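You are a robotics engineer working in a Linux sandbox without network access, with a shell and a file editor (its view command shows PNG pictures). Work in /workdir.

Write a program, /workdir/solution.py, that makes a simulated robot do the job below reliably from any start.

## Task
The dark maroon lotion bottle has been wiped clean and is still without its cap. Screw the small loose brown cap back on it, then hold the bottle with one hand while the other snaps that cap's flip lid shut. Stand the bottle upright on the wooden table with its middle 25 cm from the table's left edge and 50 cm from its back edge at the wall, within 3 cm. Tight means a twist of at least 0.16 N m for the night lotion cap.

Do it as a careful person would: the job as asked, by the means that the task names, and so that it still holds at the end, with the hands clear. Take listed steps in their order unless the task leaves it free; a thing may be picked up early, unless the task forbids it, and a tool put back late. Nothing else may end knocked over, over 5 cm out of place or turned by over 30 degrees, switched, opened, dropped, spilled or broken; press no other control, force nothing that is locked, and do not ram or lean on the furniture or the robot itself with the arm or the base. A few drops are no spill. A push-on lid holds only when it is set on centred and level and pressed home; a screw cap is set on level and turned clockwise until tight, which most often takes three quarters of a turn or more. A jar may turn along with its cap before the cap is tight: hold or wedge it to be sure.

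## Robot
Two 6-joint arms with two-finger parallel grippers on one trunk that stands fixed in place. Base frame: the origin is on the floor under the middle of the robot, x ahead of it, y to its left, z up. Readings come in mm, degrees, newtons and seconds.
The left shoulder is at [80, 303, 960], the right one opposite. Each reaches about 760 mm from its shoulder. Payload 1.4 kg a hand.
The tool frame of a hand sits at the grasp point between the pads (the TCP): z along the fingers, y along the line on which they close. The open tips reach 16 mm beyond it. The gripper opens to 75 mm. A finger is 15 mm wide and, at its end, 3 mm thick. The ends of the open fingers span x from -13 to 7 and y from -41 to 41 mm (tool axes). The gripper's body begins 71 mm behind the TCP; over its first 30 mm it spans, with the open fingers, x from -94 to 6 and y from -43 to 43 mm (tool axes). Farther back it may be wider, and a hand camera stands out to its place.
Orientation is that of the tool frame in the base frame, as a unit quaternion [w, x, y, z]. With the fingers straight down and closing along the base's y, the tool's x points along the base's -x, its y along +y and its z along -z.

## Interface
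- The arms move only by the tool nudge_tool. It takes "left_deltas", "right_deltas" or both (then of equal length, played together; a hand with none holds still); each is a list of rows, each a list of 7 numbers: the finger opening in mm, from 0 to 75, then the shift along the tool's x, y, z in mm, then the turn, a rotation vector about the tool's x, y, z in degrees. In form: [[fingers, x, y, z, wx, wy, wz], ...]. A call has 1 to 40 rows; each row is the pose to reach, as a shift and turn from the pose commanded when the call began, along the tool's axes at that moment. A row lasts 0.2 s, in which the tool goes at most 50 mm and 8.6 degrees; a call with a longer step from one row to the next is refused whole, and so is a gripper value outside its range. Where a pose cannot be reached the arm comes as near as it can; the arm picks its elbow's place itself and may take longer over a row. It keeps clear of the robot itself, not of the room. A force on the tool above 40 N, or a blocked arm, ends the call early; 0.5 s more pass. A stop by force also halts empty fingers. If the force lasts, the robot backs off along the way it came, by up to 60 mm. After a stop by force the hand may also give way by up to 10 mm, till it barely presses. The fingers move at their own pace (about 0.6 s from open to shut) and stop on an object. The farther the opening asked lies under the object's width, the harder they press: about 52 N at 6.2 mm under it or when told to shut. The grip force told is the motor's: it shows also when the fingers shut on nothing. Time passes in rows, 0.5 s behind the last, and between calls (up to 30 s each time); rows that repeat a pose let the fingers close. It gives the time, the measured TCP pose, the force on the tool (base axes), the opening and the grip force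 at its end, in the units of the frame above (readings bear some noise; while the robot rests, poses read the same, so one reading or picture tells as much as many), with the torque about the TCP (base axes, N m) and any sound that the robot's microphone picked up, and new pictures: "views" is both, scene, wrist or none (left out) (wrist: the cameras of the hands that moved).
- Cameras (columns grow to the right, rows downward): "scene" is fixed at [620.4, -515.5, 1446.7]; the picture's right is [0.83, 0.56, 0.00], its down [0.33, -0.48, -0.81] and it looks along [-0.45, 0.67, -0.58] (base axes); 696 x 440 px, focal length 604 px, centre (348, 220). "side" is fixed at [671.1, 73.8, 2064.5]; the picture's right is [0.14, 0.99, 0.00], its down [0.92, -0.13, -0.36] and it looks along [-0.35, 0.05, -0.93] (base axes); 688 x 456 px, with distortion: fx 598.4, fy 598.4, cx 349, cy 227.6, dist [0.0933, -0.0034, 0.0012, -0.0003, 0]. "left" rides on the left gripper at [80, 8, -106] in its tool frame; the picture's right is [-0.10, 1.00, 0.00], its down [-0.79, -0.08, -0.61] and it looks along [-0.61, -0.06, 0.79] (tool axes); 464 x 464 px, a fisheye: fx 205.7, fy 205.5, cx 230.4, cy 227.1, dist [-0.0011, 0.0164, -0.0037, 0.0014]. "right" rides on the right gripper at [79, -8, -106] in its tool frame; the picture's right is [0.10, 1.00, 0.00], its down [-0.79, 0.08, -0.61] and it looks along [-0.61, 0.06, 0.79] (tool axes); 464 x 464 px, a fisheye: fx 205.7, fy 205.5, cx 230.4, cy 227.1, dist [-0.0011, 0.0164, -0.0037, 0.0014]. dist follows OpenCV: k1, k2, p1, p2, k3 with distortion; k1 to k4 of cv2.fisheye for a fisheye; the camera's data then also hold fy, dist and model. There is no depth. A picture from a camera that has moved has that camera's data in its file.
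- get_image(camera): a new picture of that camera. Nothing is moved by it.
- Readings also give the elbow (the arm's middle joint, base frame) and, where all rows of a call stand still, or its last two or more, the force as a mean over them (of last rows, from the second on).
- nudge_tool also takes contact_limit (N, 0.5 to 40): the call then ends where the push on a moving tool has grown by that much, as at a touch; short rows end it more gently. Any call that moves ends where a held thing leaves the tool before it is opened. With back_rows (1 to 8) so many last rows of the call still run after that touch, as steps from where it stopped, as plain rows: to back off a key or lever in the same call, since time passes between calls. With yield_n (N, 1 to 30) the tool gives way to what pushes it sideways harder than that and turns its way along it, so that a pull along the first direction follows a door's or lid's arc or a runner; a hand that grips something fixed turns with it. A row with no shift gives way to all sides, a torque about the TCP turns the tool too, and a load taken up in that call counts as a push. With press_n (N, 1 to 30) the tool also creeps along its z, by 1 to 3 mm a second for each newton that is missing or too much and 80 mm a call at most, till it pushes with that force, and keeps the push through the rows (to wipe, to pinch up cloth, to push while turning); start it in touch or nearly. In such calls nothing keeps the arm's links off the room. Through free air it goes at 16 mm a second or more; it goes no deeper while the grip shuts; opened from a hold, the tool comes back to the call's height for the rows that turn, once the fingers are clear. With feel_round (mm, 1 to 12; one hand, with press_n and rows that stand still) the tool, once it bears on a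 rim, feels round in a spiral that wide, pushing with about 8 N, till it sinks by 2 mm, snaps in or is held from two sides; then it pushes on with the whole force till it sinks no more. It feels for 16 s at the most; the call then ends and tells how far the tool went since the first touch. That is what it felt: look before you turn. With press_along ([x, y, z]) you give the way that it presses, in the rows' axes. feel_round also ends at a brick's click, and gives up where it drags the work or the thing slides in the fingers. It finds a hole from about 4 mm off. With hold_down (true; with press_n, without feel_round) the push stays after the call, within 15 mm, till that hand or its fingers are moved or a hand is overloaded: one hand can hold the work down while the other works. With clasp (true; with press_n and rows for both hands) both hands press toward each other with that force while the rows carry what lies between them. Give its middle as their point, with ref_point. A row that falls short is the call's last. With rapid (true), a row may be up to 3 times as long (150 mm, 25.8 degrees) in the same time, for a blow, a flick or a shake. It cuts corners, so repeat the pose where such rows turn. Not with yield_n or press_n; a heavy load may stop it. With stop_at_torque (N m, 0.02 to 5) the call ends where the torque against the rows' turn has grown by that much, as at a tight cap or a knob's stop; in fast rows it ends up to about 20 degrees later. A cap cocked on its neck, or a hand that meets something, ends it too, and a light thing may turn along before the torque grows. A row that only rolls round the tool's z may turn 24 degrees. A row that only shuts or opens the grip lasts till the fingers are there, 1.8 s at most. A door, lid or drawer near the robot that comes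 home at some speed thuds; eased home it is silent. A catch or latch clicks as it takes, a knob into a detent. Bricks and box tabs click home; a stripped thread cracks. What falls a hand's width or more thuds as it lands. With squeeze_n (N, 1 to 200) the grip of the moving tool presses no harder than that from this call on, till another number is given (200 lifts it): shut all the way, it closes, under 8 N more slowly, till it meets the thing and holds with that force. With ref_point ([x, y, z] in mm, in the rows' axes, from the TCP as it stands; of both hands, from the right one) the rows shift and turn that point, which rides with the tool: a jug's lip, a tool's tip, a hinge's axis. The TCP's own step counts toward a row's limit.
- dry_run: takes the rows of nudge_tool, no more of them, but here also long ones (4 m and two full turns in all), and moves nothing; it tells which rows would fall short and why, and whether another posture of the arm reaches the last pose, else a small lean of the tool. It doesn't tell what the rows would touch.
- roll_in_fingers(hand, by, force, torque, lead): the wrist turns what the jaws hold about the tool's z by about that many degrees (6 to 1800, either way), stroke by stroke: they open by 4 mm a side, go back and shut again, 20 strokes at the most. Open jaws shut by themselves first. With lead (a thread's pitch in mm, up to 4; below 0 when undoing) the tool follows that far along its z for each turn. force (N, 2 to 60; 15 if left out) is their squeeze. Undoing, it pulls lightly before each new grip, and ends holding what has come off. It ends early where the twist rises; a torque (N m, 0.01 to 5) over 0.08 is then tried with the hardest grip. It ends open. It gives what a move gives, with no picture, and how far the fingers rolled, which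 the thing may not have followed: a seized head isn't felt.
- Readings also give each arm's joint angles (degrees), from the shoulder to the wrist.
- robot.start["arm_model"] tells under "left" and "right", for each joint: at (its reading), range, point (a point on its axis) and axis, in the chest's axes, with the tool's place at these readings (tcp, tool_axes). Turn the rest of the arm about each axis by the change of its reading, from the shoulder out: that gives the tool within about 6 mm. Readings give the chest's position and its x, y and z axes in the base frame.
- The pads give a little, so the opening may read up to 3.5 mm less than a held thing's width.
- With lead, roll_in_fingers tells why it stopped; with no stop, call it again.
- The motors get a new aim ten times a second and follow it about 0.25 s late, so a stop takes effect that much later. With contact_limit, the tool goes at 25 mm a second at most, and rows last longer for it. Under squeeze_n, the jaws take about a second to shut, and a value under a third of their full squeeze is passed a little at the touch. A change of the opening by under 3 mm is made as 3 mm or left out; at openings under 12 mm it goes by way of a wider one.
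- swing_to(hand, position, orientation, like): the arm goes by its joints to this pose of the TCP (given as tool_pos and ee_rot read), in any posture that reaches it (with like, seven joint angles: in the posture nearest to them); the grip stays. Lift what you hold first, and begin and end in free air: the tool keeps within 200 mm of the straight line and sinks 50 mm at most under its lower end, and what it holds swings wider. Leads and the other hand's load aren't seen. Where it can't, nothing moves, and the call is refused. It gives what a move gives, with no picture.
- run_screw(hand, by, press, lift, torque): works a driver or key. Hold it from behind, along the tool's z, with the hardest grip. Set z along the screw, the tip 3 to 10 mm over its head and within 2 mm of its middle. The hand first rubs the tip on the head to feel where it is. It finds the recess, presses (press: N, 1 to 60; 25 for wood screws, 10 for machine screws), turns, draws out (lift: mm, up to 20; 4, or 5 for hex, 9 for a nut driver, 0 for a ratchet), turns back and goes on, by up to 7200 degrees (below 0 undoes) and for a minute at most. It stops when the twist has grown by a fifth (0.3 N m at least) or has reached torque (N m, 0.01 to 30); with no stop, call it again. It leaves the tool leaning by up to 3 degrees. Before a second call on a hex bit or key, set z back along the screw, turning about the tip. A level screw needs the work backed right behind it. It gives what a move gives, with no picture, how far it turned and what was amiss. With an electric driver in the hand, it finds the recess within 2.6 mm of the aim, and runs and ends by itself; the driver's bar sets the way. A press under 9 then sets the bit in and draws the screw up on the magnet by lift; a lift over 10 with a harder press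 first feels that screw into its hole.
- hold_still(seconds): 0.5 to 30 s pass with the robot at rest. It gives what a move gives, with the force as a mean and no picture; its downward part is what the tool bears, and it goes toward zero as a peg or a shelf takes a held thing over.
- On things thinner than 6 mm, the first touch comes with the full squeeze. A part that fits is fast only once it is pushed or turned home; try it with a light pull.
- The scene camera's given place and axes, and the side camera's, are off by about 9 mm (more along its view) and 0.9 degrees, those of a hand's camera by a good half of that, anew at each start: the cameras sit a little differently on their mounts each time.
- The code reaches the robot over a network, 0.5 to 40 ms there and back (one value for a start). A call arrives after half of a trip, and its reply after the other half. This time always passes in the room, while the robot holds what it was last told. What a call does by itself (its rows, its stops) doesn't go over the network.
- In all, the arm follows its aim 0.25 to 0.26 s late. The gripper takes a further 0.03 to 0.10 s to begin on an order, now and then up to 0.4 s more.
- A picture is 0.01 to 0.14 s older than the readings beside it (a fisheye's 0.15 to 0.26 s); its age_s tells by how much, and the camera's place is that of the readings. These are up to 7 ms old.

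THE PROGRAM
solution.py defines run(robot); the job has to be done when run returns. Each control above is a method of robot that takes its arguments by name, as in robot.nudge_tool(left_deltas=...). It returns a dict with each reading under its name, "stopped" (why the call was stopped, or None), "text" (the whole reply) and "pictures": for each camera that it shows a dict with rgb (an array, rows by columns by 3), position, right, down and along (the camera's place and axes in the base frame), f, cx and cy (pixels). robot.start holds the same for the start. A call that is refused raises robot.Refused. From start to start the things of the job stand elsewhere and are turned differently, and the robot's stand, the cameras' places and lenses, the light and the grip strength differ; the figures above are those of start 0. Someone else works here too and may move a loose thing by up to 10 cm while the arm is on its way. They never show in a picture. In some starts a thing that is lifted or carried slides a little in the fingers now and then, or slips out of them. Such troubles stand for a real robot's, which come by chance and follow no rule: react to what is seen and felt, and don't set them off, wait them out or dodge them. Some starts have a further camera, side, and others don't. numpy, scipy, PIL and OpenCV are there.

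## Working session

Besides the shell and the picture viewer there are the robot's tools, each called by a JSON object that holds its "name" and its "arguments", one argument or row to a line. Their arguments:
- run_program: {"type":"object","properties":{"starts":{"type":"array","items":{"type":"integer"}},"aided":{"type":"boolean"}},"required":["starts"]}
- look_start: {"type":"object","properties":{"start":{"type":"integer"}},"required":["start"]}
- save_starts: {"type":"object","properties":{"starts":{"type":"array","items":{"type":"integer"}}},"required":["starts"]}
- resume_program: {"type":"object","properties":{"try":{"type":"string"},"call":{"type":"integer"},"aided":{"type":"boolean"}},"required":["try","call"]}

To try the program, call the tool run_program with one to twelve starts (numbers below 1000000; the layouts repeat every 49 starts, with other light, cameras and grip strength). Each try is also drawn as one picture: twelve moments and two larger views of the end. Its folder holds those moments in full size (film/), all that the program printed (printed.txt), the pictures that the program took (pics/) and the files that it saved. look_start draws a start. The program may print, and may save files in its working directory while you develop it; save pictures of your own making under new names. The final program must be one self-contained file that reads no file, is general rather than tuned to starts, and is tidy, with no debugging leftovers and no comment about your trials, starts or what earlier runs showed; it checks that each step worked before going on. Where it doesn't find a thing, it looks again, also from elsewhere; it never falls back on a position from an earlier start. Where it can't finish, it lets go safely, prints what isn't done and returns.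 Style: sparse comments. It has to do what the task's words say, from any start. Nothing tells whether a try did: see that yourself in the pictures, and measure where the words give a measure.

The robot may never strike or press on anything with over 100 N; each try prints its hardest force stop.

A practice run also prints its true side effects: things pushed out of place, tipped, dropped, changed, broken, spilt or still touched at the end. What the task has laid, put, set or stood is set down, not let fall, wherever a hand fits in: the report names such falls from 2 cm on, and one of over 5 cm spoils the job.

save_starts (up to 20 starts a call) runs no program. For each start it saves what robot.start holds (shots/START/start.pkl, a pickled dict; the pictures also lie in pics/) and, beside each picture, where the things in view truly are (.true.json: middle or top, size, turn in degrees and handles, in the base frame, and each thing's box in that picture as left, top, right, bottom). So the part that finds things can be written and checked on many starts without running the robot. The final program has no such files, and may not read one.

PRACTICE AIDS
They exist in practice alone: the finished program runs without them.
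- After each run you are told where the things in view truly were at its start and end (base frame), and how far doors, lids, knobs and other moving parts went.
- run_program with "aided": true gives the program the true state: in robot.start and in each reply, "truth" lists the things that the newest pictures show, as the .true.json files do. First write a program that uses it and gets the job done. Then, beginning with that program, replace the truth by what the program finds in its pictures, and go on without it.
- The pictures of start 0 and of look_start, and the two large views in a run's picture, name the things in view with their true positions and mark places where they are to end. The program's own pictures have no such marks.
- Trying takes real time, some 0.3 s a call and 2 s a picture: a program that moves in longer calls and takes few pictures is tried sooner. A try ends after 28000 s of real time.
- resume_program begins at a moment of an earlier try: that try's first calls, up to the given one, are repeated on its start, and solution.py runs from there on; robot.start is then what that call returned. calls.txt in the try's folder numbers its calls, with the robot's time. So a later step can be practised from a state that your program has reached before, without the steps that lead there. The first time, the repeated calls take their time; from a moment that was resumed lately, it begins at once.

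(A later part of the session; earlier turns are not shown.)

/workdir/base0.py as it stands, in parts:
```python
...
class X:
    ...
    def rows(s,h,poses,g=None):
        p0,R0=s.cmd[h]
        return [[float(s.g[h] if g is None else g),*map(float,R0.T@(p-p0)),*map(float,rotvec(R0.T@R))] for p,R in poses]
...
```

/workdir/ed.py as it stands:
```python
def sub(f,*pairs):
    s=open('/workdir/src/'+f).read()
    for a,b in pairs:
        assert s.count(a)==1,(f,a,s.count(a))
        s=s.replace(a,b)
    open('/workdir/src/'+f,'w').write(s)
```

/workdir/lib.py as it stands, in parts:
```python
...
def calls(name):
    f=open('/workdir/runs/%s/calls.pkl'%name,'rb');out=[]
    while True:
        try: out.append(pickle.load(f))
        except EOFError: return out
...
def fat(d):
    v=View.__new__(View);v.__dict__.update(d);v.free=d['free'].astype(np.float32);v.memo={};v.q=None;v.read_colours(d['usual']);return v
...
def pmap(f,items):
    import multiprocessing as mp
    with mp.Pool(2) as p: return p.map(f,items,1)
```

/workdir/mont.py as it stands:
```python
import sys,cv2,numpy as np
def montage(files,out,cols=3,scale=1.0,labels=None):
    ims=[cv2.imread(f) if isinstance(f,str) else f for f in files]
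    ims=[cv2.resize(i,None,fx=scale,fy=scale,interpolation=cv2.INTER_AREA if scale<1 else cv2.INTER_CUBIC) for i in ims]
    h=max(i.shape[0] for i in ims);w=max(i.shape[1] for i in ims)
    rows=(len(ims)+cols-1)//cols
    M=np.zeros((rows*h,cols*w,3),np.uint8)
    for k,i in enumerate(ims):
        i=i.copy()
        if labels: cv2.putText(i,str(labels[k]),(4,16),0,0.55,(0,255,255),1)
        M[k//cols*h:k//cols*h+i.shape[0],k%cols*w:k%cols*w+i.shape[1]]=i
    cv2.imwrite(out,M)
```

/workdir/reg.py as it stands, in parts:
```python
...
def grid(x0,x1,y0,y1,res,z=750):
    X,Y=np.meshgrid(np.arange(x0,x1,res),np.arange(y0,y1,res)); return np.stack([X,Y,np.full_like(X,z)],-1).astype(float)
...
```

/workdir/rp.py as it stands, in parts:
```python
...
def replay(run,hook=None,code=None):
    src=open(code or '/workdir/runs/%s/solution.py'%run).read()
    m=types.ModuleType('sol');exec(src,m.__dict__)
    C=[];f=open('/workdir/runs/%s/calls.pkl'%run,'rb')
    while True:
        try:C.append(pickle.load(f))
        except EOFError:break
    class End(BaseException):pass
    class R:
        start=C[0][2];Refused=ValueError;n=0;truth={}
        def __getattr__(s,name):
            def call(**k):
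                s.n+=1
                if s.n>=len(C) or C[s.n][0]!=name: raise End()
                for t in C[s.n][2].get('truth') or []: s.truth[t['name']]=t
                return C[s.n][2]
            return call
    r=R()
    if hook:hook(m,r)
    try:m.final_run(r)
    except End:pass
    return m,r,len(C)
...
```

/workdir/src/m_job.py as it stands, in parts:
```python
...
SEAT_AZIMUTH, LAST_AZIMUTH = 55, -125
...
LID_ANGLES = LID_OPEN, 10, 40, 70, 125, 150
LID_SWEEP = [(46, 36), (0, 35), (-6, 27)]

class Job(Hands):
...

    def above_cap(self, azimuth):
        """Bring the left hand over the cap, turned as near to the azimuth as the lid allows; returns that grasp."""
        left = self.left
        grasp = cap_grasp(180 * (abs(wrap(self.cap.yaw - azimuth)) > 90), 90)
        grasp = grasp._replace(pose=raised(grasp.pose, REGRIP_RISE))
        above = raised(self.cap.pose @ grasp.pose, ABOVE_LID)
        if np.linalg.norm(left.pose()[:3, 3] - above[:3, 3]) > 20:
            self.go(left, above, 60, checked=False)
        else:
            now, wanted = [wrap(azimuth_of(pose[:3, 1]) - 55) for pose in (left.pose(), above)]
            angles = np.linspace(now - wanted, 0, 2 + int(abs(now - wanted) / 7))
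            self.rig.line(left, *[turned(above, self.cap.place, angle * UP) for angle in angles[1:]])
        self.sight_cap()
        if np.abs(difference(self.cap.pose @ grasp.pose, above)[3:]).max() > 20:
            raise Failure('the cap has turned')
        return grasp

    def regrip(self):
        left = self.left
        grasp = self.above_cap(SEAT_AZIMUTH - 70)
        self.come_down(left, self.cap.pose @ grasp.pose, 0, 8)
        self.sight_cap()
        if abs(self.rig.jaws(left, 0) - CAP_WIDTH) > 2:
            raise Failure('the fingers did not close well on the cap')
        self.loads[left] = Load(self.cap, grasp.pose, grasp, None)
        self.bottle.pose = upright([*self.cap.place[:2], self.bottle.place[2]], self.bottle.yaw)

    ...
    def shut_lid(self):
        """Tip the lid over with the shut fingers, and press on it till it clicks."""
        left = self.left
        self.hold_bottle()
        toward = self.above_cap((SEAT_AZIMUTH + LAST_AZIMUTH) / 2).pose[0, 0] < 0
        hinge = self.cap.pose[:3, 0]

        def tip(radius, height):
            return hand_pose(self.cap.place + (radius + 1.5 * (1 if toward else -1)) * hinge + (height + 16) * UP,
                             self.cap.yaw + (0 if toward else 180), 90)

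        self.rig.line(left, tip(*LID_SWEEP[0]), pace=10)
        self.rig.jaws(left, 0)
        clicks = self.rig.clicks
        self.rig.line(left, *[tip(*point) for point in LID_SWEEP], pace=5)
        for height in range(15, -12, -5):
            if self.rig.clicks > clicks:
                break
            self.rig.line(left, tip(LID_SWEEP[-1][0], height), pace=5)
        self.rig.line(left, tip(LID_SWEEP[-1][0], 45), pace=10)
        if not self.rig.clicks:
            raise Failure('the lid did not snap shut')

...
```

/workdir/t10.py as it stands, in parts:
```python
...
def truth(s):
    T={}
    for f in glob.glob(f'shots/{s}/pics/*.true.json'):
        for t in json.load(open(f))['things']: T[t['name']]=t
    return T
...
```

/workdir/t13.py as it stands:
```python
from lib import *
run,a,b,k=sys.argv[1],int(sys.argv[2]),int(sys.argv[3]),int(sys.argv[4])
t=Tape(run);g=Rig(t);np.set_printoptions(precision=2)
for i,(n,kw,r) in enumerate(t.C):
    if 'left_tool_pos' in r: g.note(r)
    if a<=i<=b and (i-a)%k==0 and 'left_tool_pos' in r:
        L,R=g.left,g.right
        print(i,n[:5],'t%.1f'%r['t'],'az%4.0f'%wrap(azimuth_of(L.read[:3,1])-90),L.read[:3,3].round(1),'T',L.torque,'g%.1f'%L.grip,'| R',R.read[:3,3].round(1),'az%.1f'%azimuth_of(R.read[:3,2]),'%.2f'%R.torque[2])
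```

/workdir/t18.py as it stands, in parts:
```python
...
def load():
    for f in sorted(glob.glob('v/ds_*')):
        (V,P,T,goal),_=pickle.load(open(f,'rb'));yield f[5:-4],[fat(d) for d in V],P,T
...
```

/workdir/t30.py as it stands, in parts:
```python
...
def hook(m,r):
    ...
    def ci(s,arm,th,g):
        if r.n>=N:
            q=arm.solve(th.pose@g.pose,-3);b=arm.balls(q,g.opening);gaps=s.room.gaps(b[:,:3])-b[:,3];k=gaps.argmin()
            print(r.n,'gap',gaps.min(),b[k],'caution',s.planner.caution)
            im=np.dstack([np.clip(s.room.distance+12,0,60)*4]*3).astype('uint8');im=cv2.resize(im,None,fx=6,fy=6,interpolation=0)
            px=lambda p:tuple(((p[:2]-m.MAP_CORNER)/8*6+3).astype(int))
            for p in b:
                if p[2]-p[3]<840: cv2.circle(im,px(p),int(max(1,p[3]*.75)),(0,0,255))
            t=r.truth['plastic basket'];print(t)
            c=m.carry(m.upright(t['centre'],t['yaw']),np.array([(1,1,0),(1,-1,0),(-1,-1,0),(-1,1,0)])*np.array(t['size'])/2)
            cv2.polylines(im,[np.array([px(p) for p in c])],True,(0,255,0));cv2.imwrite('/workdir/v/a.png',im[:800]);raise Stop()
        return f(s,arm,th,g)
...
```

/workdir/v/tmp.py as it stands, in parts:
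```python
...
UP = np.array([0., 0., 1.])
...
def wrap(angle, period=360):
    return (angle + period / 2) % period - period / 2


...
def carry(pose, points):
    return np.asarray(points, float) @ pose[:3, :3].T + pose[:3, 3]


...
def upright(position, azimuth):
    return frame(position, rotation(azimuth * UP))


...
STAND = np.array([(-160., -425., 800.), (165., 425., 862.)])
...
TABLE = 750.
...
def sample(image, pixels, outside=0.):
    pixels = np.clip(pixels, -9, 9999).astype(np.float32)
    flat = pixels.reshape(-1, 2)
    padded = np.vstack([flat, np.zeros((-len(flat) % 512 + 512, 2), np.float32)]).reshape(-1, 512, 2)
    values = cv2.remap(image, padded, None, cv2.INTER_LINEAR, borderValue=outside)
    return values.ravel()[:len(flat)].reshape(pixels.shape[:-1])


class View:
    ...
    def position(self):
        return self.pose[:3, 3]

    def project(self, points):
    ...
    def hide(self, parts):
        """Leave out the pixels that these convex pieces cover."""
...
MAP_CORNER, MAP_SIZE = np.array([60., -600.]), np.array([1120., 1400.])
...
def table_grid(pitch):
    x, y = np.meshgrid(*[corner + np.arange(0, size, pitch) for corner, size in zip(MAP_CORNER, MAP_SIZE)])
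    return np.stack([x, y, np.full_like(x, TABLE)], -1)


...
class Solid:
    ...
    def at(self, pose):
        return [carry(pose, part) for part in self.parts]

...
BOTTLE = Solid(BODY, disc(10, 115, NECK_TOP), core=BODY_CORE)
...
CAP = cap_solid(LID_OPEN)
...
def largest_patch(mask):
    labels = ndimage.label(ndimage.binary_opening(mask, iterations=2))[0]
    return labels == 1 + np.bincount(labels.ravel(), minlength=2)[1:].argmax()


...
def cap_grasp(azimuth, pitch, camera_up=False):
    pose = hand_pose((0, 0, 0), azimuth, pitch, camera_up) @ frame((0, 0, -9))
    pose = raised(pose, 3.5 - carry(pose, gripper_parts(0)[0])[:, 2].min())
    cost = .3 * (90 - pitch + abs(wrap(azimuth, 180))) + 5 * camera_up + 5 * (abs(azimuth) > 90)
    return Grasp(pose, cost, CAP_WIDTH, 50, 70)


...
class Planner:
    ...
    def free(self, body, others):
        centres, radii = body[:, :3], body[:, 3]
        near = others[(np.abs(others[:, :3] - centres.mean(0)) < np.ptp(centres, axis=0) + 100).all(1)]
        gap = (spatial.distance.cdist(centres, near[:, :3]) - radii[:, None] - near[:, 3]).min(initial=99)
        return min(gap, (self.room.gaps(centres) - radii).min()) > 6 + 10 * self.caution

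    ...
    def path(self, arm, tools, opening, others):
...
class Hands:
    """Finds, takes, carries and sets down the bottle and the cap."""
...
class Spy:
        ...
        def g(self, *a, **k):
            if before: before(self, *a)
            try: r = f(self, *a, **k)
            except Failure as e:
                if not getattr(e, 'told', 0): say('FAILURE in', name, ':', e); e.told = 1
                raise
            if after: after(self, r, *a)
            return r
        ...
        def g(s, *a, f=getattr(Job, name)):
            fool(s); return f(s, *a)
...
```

View /workdir/v/a.png

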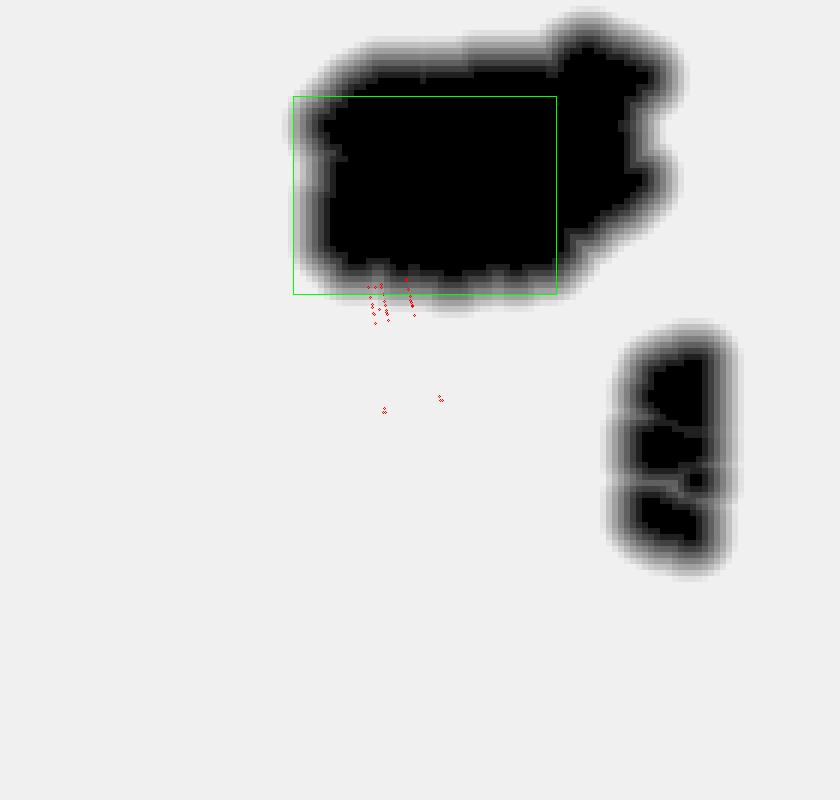

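```bash
cd /workdir && export OMP_NUM_THREADS=1 OPENBLAS_NUM_THREADS=1 && python3 t13.py 028_start145 313 318 1; cat > t31.py <<'E'
import pickle,glob,numpy as np
for d in sorted(glob.glob('runs/02[5-8]*')):
    f=open(d+'/calls.pkl','rb');C=[];prev=None;out=[]
    while True:
        try:c=pickle.load(f)
        except EOFError:break
        r=c[2]
        if 't' not in r or 'left_grip_width' not in r: continue
        if c[0]=='nudge_tool':
            h='left' if 'left_deltas' in c[1] else 'right';rows=c[1][h+'_deltas']
            if rows[-1][0]==0 and prev[h+'_grip_width']>48 and r[h+'_finger_force'] is not None and r[h+'_grip_width']<25: out.append('%.1f>%.1f(%.1fs F%.0f)'%(prev[h+'_grip_width'],r[h+'_grip_width'],r['t']-prev['t'],r[h+'_finger_force']))
        prev=r
    print(d[5:],*out,end='; ')
E
python3 t31.py; sed -n 1,60p lib.py
```

```text
314 nudge t378.1 az-120 [422.5 122.6 918.1] T [-0.01  0.07  0.01] g60.5 | R [400.7  87.2 828.9] az-20.9 0.00
315 nudge t379.0 az-120 [422.2 121.3 918. ] T [ 0.01 -0.02  0.01] g60.5 | R [400.7  87.2 828.9] az-20.9 -0.01
316 nudge t380.5 az-120 [422.  123.1 918.7] T [0.05 0.05 0.06] g11.8 | R [401.   86.7 829. ] az-21.0 -0.09
317 nudge t383.7 az-120 [399.7  85.2 917.9] T [ 0.04 -0.02  0.03] g0.0 | R [400.9  85.1 828.8] az-21.2 0.03
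318 nudge t384.7 az-120 [399.7  85.1 917.8] T [ 0.04 -0.02  0.  ] g0.0 | R [400.9  85.1 828.8] az-21.2 -0.02
025_start114; 025_start115 60.0>0.0(1.5s F38); 025_start116 60.0>0.0(1.5s F45); 025_start117 60.2>0.0(1.5s F39); 025_start118 60.2>0.0(1.5s F39); 025_start119 60.0>0.0(1.5s F39); 025_start120 60.1>0.0(1.5s F45); 025_start121 60.0>0.0(1.5s F41); 025_start132 60.0>0.0(1.5s F41); 025_start99 60.2>0.0(1.5s F43); 026_start114 59.7>0.0(1.5s F43); 026_start122 60.1>0.0(1.6s F40); 026_start123 60.0>0.0(1.5s F38); 026_start124 59.8>0.0(1.5s F44); 026_start126 60.0>0.0(1.6s F42); 026_start127 59.8>0.0(1.6s F43); 026_start128 60.2>0.0(1.5s F42); 026_start129 59.8>0.0(1.5s F44); 026_start130 60.1>0.0(1.5s F35); 026_start131 59.8>0.0(1.5s F45); 026_start133 60.3>0.0(1.6s F44); 026_start134 59.8>0.0(1.7s F40); 027_start135 59.8>0.0(1.5s F42); 027_start136 59.8>0.0(1.5s F44); 027_start137 59.9>0.0(1.5s F42); 027_start138 60.0>0.0(1.6s F38); 027_start139 60.0>0.0(1.5s F46); 027_start140 59.7>19.9(1.5s F57) 60.1>0.0(1.5s F41); 027_start141 59.9>0.0(1.6s F46); 027_start143 59.8>0.0(1.5s F41); 028_start104 60.0>0.0(1.5s F45); 028_start105 60.0>0.0(1.6s F45); 028_start144 60.0>11.7(1.5s F54) 60.0>0.0(1.5s F41); 028_start145 60.5>11.8(1.5s F54) 60.1>0.0(1.5s F40); 028_start146 60.1>0.0(1.7s F44); 028_start147 60.0>0.0(1.5s F40); 028_start160 59.8>0.0(1.5s F41); 028_start161 60.0>0.0(1.5s F36); import glob,pickle,time,sys,os
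from mont import montage
exec(''.join(open(f).read() for f in sorted(glob.glob('/workdir/src/[a-y]_*.py'))))
np.set_printoptions(precision=1,suppress=True,linewidth=200)
def calls(name):
    f=open('/workdir/runs/%s/calls.pkl'%name,'rb');out=[]
    while True:
        try: out.append(pickle.load(f))
        except EOFError: return out
class Stub:
    def __init__(s,start): s.start=start
def big(im,k=2): return cv2.resize(np.ascontiguousarray(im[...,::-1]),None,fx=k,fy=k,interpolation=cv2.INTER_CUBIC)
def bright(rgb,g=.6): return (255*(rgb/255.)**g).astype(np.uint8)
def dots(im,px,col,k=2,r=1):
    for p in px: cv2.circle(im,tuple(np.round((np.asarray(p)+.5)*k-.5).astype(int)),r,col,-1)
class Tape:
    def __init__(s,name):
        s.C=calls(name); s.start=s.C[0][2]; s.n=0; s.T={}
        for c in s.C:
            for t in c[2].get('truth') or []: s.T.setdefault(t['name'],t)
    def get_image(s,camera): return s.C[s.n][2]
    def pics(s,g):
        for s.n,(name,k,r) in enumerate(s.C):
            if 'left_tool_pos' in r: g.note(r)
            if name=='get_image': yield k['camera']
def survey(name):
    t=Tape(name);g=Rig(t);e=Eyes(g);V=[e.take(c) for c in t.pics(g)];e.make_map(V);return t,g,e,V
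def overlay(v,shapes,k=4,pad=14,size=None,g=.65):
    P=[v.project(s.outline(v,p)[0]) for s,p in shapes]; A=np.vstack(P); c=(A.min(0)+A.max(0))/2; r=np.ptp(A,axis=0).max()/2+pad
    size=size or 300; k=size/(2*r)
    M=np.array([[k,0,-k*(c[0]-r)],[0,k,-k*(c[1]-r)]])
    im=cv2.warpAffine(np.ascontiguousarray(bright(v.rgb,g)[...,::-1]),M,(size,size),flags=cv2.INTER_CUBIC)
    for px,col in zip(P,[(0,255,0),(255,128,0),(255,0,255)]):
        for p,f in zip(px,sample(v.free,px)): cv2.circle(im,tuple(np.round((M@[*p,1])*8).astype(int)),8,col if f>.5 else (128,128,128),-1,cv2.LINE_AA,3)
    return im
def c17():
    o={}
    for k,d in pickle.load(open('/workdir/v/c17.pkl','rb')).items(): v=View.__new__(View);v.__dict__=d;o[k]=v
    return o
def true_bottle(T): b=T['night lotion bottle'];return upright(np.array(b['centre'])-65*UP,b['yaw'])
def true_cap(T): b=T['night lotion cap'];return upright(np.array(b['centre'])-9*UP,b['yaw']+90)
def cached(name):
    f='/workdir/v/sv_%s.pkl'%name
    if not os.path.exists(f):
        t,g,e,V=survey(name);g.robot=None;pickle.dump((t.T,g,e,V),open(f,'wb'))
    return pickle.load(open(f,'rb'))
def fat(d):
    v=View.__new__(View);v.__dict__.update(d);v.free=d['free'].astype(np.float32);v.memo={};v.q=None;v.read_colours(d['usual']);return v
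def things(): return dict(bottle=Thing('bottle', BOTTLE, maroon, 180, .4),cap=Thing('cap', CAP, brown, 360, .3))
def pmap(f,items):
    import multiprocessing as mp
    with mp.Pool(2) as p: return p.map(f,items,1)
```

```bash
cd /workdir && export OMP_NUM_THREADS=1 OPENBLAS_NUM_THREADS=1 && python3 - <<'E'
from ed import sub
sub('m_job.py',('LID_SWEEP = [(46, 36)','LID_SWEEP = [(55, 36)'),
('''    def above_cap(self, azimuth):
        """Bring the left hand over the cap, turned as near to the azimuth as the lid allows; returns that grasp."""
''','''    def above_cap(self):
        """Bring the left hand over the cap, with its fingers either side of the lid; returns that grasp."""
'''),('cap_grasp(180 * (abs(wrap(self.cap.yaw - azimuth)) > 90), 90)','cap_grasp(180 * (abs(wrap(self.cap.yaw - SEAT_AZIMUTH + 70)) > 90), 90)'),
('self.above_cap(SEAT_AZIMUTH - 70)','self.above_cap()'),('self.above_cap((SEAT_AZIMUTH + LAST_AZIMUTH) / 2)','self.above_cap()'))
E
cat > t32.py <<'E'
from lib import *
import json
def hull(views,things_,heights=(0,40,75),share=.3):
    P=8;grid=table_grid(P)
    def sh(points,table=None):
        wood,seen=0,1e-3
        for v in views:
            px=v.project(points);free=sample(v.free,px)>.99
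            if table is not None:
                hit=v.position+(points-v.position)*((TABLE-v.position[2])/(points[...,2:]-v.position[2]))
                free&=sample(table,(hit[...,:2]-MAP_CORNER)/P)>.99
            wood,seen=wood+sample(v.wood,px)*free,seen+free
        return wood/seen,seen
    wood=sh(grid)[0]>.3
    for p in things_: wood|=np.linalg.norm(grid-p[:3,3],axis=-1)<40
    table=np.zeros(wood.shape,np.uint8);cv2.fillConvexPoly(table,cv2.convexHull(cv2.findNonZero(largest_patch(wood).astype(np.uint8))),1)
    inner=ndimage.binary_erosion(table,iterations=3,border_value=1)&(grid[...,0]>STAND[1,0]+30)
    out=[ndimage.binary_opening(inner&~wood,np.ones((2,2)))]
    for h in heights[1:]:
        s,seen=sh(grid+h*UP,inner.astype(np.float32))
        out.append(ndimage.binary_opening(inner&(s<share)&(seen>1.5),np.ones((2,2))))
    return out
def one(f):
    (V,poses,T,goal),_=pickle.load(open(f,'rb'));V=[fat(d) for d in V]
    s=int(f.split('start')[1][:-4])%49;T={}
    for j in glob.glob(f'shots/{s}/pics/*.true.json'):
        for t in json.load(open(j))['things']: T[t['name']]=t
    for v in V:
        for th,p in zip((BOTTLE,CAP),poses): v.hide(th.at(p))
    o=hull(V,poses,share=float(sys.argv[1]));im=np.full(o[0].shape+(3,),255,np.uint8);im[o[1]]=(200,200,120);im[o[2]]=(120,160,255);im[o[0]]=0
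    im=cv2.resize(im,None,fx=2,fy=2,interpolation=0);px=lambda p:np.round((np.asarray(p)[...,:2]-MAP_CORNER)/4+.5).astype(np.int32)
    for n,t in T.items():
        if n=='plastic basket' or 'bottle' in n or n=='night lotion cap':
            c=carry(upright(t['centre'],t['yaw']),np.array([(1,1,0),(1,-1,0),(-1,-1,0),(-1,1,0)])*np.array(t['size'])/2);cv2.polylines(im,[px(c)],True,(0,200,0))
    cv2.putText(im,f[9:-4],(2,340),0,.4,0);return im
F=sorted(glob.glob('v/ds_02[456]*'))[::3][:8]+glob.glob('v/ds_028*')
ims=pmap(one,F[-10:]);ims+=[ims[0]*0]*(10-len(ims))
cv2.imwrite('v/a.png',np.vstack([np.hstack(ims[:5]),np.hstack(ims[5:])]))
E
sed -i "s/^    m=types.ModuleType('sol');exec(src,m.__dict__)/    m=types.ModuleType('sol');exec(src,m.__dict__)/" rp.py; cat > t33.py <<'E'
import rp,pickle,sys,os,glob
class Stop(BaseException):pass
for run in [os.path.basename(p) for a in sys.argv[1:] for p in sorted(glob.glob('/workdir/runs/%s*'%a))]:
    def hook(m,r):
        def room(views,things):
            J=E[0]
            lean=lambda v: dict(name=v.name,rgb=v.rgb,pose=v.pose,free=v.free.astype('uint8'),focal=v.focal,centre=v.centre,fisheye=v.fisheye,dist=v.dist,usual=J.eyes.colours[v.name])
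            pickle.dump(([[lean(v) for v in views],[t.pose for t in things],dict(r.truth),J.goal],[]),open('/workdir/v/ds_%s.pkl'%run,'wb'));raise Stop()
        m.Room=room;g=m.Hands.survey;E=[]
        def sv(s): E.append(s);g(s)
        m.Hands.survey=sv
    try: rp.replay(run,hook)
    except Stop: print(run,end=' ',flush=True)
E
python3 t33.py 028_start145 028_start147 028_start160 028_start144 028_start104; python3 t32.py .3
```

```text
028_start145 028_start147 028_start160 028_start144 028_start104 
```

View /workdir/v/a.png

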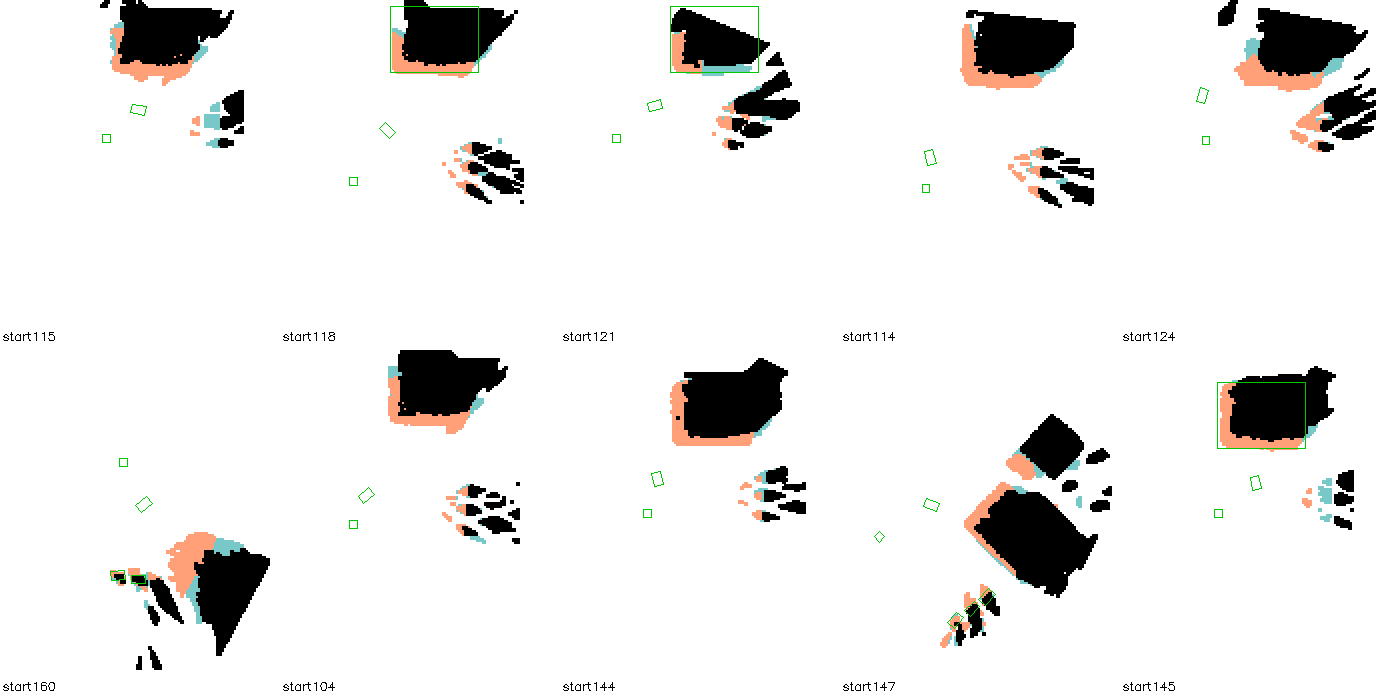

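```bash
cd /workdir && export OMP_NUM_THREADS=1 OPENBLAS_NUM_THREADS=1 && python3 - <<'E'
import pickle,glob
for f in sorted(glob.glob('v/ds_02[458]*')):
    (V,poses,T,goal),_=pickle.load(open(f,'rb'))
    print(f[5:-4],goal.round(),*['%s%s'%(n[:5],[round(x) for x in t['centre'][:2]]) for n,t in T.items() if 'bottle' in n and 'night' not in n or 'basket' in n])
E
```

```text
024_start106 [487. 153. 750.] plast[623, -343] elbow[719, 71] hand [734, -9] foot [742, -84]
024_start107 [595. 109. 750.] elbow[790, 21] hand [805, -59] foot [813, -134] plast[723, -394]
024_start108 [589.  46. 750.] elbow[851, 164] hand [866, 84] foot [874, 9] plast[723, -444]
024_start109 [556. 153. 750.] elbow[904, 71] hand [919, -9] plast[673, -344] foot [928, -84]
024_start110 [497. 144. 750.] plast[623, -344] elbow[751, -9] hand [766, -89] foot [774, -164]
024_start112 [598. 106. 750.] elbow[773, 21] hand [788, -59] foot [797, -134] plast[723, -394]
024_start113 [600. 158. 750.] elbow[813, 71] hand [828, -9] foot [836, -84] plast[723, -344]
024_start132 [308. 466. 750.] elbow[513, 543] hand [581, 497] foot [639, 450] plast[754, 198]
025_start114 [596.  96. 750.] elbow[851, 172] hand [866, 92] foot [874, 17] plast[723, -394]
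025_start115 [554.  51. 750.] plast[673, -444] hand [947, -109]
025_start116 [495.  49. 750.] plast[623, -443] elbow[813, -29] hand [828, -109] foot [837, -184]
025_start117 [592.  47. 750.] plast[723, -444]
025_start118 [556.  52. 750.] elbow[801, 144] hand [816, 64] foot [824, -11] plast[673, -444]
025_start119 [439. 199. 750.] elbow[529, 327] hand [609, 342] foot [684, 351]
025_start120 [552. 103. 750.] plast[673, -394] elbow[862, 21] hand [877, -59] foot [886, -134]
025_start121 [553.  53. 750.] plast[673, -444] elbow[732, -29] hand [747, -109] foot [756, -184]
025_start132 [309. 466. 750.] elbow[513, 543] hand [581, 497] foot [639, 450] plast[754, 198]
025_start99 [489. 102. 750.] plast[623, -394] elbow[751, 91] hand [766, 11] foot [774, -64]
028_start104 [538.  53. 750.] plast[673, -443] elbow[801, 115] hand [816, 35] foot [824, -40]
028_start144 [567. 146. 750.] plast[673, -344] elbow[857, 71] hand [872, -9] foot [881, -84]
028_start145 [510. 154. 750.] plast[623, -344] elbow[902, 71] hand [917, -9] foot [925, -84]
028_start147 [319. 392. 750.] elbow[518, 477] hand [585, 431] foot [644, 384] plast[754, 127]
028_start160 [449. 197. 750.] elbow[529, 298] hand [609, 313] foot [684, 321]
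```

```bash
cd /workdir && ls && wc -l src/*.py && cat src/j_room.py && cat t32.py && cat bld.sh dv.sh
```

```text
__pycache__
an2.pkl
an2.py
an3.py
bak
base0.py
bld.sh
cam.py
dv.sh
e1.py
e2.py
e3.py
ed.py
herr.py
kin.py
lib.py
lint.py
map.npz
mk.sh
mkmap.py
mont.py
p1.py
p1a.py
p1b.py
p1c.py
p2.py
p3.py
p4.py
p5.py
p6.py
ph.py
pics
reg.py
replay.txt
rp.py
runs
shots
sm.py
solution.py
src
start0
summ.py
t1.py
t10.py
t11.py
t12.py
t13.py
t14.py
t15.py
t16.py
t17.py
t18.py
t19.py
t2.py
t20.py
t21.py
t22.py
t23.py
t24.py
t25.py
t26.py
t27.py
t28.py
t29.py
t3.py
t30.py
t31.py
t32.py
t33.py
t4.py
t5.py
t6.py
t7.py
t8.py
t9.py
t_arm.py
tips.py
v
  106 src/a_geom.py
  209 src/b_arm.py
  104 src/c_rig.py
  104 src/d_view.py
   83 src/dev.py
  122 src/e_map.py
  124 src/g_fit.py
  117 src/h_eyes.py
  118 src/i_things.py
   97 src/j_room.py
  136 src/k_plan.py
  249 src/l_hands.py
  335 src/m_job.py
   13 src/z_run.py
 1917 total


# ---------------------------------------------------------------- the table and what stands on it

FROM_LEFT_EDGE, FROM_BACK_EDGE = 250, 500


def wood_share(views, points, outward=None):
    """How surely each point of the table's plane shows wood; nan where no picture tells."""
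    total, weight = np.zeros((2, *points.shape[:-1]))
    for view in views:
        pixels = view.project(points)
        trust = (sample(view.free, pixels) > .99) / (2 + view.footprint(points)) ** 2
        if outward is not None:
            trust *= (points - view.position) @ outward > -.15 * (view.position[2] - TABLE)
        total += sample(view.wood, pixels) * trust
        weight += trust
    return np.where(weight > 2e-3, total / (weight + 1e-12), np.nan)


def largest_patch(mask):
    labels = ndimage.label(ndimage.binary_opening(mask, iterations=2))[0]
    return labels == 1 + np.bincount(labels.ravel(), minlength=2)[1:].argmax()


def table_edge(views, azimuth, stretch):
    """The straight edge that faces about this way: its outward normal and its distance from the origin."""
    outward, along = heading(azimuth), heading(azimuth + 90)
    runs, reaches = np.arange(*stretch, 8.), np.arange(-700, 1500, 3.)
    share = wood_share(views, runs[:, None, None] * along + reaches[:, None] * outward + TABLE * UP, outward)
    wood = largest_patch(share > .5)
    last = np.minimum(len(reaches) - 1 - wood[:, ::-1].argmax(1), len(reaches) - 5)
    ends = wood.any(1) & (share[np.arange(len(runs)), last + 4] < .35)
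    runs, reaches = runs[ends], reaches[last[ends]]
    if len(runs) < 15:
        raise Failure('an edge of the table is not in sight')
    edge = runs[:, None] * along + reaches[:, None] * outward + TABLE * UP
    reaches = reaches + np.min([view.footprint(edge) for view in views if view.fisheye] or 0, axis=0).clip(0, 9) * .9
    slopes = np.tan(np.arange(-5, 5.1, .25) * RAD)
    offsets = reaches - slopes[:, None] * runs
    support = np.exp(-((offsets[:, :, None] - offsets[:, None]) / 7) ** 2).sum(-1)
    row, column = np.unravel_index(support.argmax(), support.shape)
    on = np.abs(offsets[row] - offsets[row, column]) < 12
    slope, offset = np.polyfit(runs[on], reaches[on], 1)
    return unit(outward - slope * along), offset / np.hypot(1, slope)


def find_goal(views, mosaic):
    """The grain runs along the table, and its back edge is the long one farther from the robot."""
    slopes = mosaic.slopes[mosaic.weight > .3]
    across = np.r_[np.linalg.eigh(slopes.T @ slopes)[1][:, 1], 0]
    grid = table_grid(8)
    near, far = np.percentile(grid[largest_patch(wood_share(views, grid) > .5)] @ across, [1, 99])
    back = azimuth_of(across * np.sign(near + far))
    left, left_offset = table_edge(views, back + 90, (-1300, 400))
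    back, back_offset = table_edge(views, back, (left_offset - 750, left_offset - 20))
    if abs(left @ back) > .07:
        raise Failure('the edges of the table were not made out')
    return np.r_[np.linalg.solve([left[:2], back[:2]], [left_offset - FROM_LEFT_EDGE, back_offset - FROM_BACK_EDGE]),
                 TABLE]


class Room:
    """What is in the way: the robot's stand, and every spot of the table that shows no bare wood."""

    PITCH, TOP = 8, TABLE + 150

    def __init__(self, views, things):
        grid, wood, seen = table_grid(self.PITCH), 0, 1e-3
        for view in views:
            for thing in things:
                view.hide(thing.solid.at(thing.pose))
            pixels = view.project(grid)
            free = sample(view.free, pixels) > .99
            wood, seen = wood + sample(view.wood, pixels) * free, seen + free
        wood = wood / seen > .3
        for thing in things:
            wood |= np.linalg.norm(grid - thing.place, axis=-1) < 40
        table = np.zeros(wood.shape, np.uint8)
        cv2.fillConvexPoly(table, cv2.convexHull(cv2.findNonZero(largest_patch(wood).astype(np.uint8))), 1)
        taken = ndimage.binary_erosion(table, iterations=3, border_value=1) & ~wood & (grid[..., 0] > STAND[1, 0] + 30)
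        taken = ndimage.binary_opening(taken, np.ones((2, 2)))
        self.bare = ndimage.distance_transform_edt(wood) * self.PITCH
        self.distance = ndimage.distance_transform_edt(~taken) * self.PITCH - 12

    def read(self, chart, points):
        cells = (np.atleast_2d(points)[:, :2] - MAP_CORNER) / self.PITCH
        return ndimage.map_coordinates(chart, cells.T[::-1], order=1, mode='nearest')

    def margin(self, place):
        """How far bare wood reaches round this place."""
        return self.read(self.bare, place)[0]

    def gaps(self, points):
        off_stand = np.linalg.norm(np.maximum(np.maximum(STAND[0] - points, points - STAND[1]), 0), axis=1)
        beside = np.maximum(self.read(self.distance, points), 0)
        return np.minimum(np.hypot(beside, np.maximum(points[:, 2] - self.TOP, 0)), off_stand)
from lib import *
import json
def hull(views,things_,heights=(0,40,75),share=.3):
    P=8;grid=table_grid(P)
    def sh(points,table=None):
        wood,seen=0,1e-3
        for v in views:
            px=v.project(points);free=sample(v.free,px)>.99
            if table is not None:
                hit=v.position+(points-v.position)*((TABLE-v.position[2])/(points[...,2:]-v.position[2]))
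                free&=sample(table,(hit[...,:2]-MAP_CORNER)/P)>.99
            wood,seen=wood+sample(v.wood,px)*free,seen+free
        return wood/seen,seen
    wood=sh(grid)[0]>.3
    for p in things_: wood|=np.linalg.norm(grid-p[:3,3],axis=-1)<40
    table=np.zeros(wood.shape,np.uint8);cv2.fillConvexPoly(table,cv2.convexHull(cv2.findNonZero(largest_patch(wood).astype(np.uint8))),1)
    inner=ndimage.binary_erosion(table,iterations=3,border_value=1)&(grid[...,0]>STAND[1,0]+30)
    out=[ndimage.binary_opening(inner&~wood,np.ones((2,2)))]
    for h in heights[1:]:
        s,seen=sh(grid+h*UP,inner.astype(np.float32))
        out.append(ndimage.binary_opening(inner&(s<share)&(seen>1.5),np.ones((2,2))))
    return out
def one(f):
    (V,poses,T,goal),_=pickle.load(open(f,'rb'));V=[fat(d) for d in V]
    s=int(f.split('start')[1][:-4])%49;T={}
    for j in glob.glob(f'shots/{s}/pics/*.true.json'):
        for t in json.load(open(j))['things']: T[t['name']]=t
    for v in V:
        for th,p in zip((BOTTLE,CAP),poses): v.hide(th.at(p))
    o=hull(V,poses,share=float(sys.argv[1]));im=np.full(o[0].shape+(3,),255,np.uint8);im[o[1]]=(200,200,120);im[o[2]]=(120,160,255);im[o[0]]=0
    im=cv2.resize(im,None,fx=2,fy=2,interpolation=0);px=lambda p:np.round((np.asarray(p)[...,:2]-MAP_CORNER)/4+.5).astype(np.int32)
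    for n,t in T.items():
        if n=='plastic basket' or 'bottle' in n or n=='night lotion cap':
            c=carry(upright(t['centre'],t['yaw']),np.array([(1,1,0),(1,-1,0),(-1,-1,0),(-1,1,0)])*np.array(t['size'])/2);cv2.polylines(im,[px(c)],True,(0,200,0))
    cv2.putText(im,f[9:-4],(2,340),0,.4,0);return im
F=sorted(glob.glob('v/ds_02[456]*'))[::3][:8]+glob.glob('v/ds_028*')
ims=pmap(one,F[-10:]);ims+=[ims[0]*0]*(10-len(ims))
cv2.imwrite('v/a.png',np.vstack([np.hstack(ims[:5]),np.hstack(ims[5:])]))
#!/bin/bash
cd /workdir; cat "$@" > solution.py; python3 -c "import ast;ast.parse(open('solution.py').read())"
#!/bin/bash
cd /workdir; ./bld.sh src/[a-z]_*.py src/dev.py ${1:-p4.py}
```

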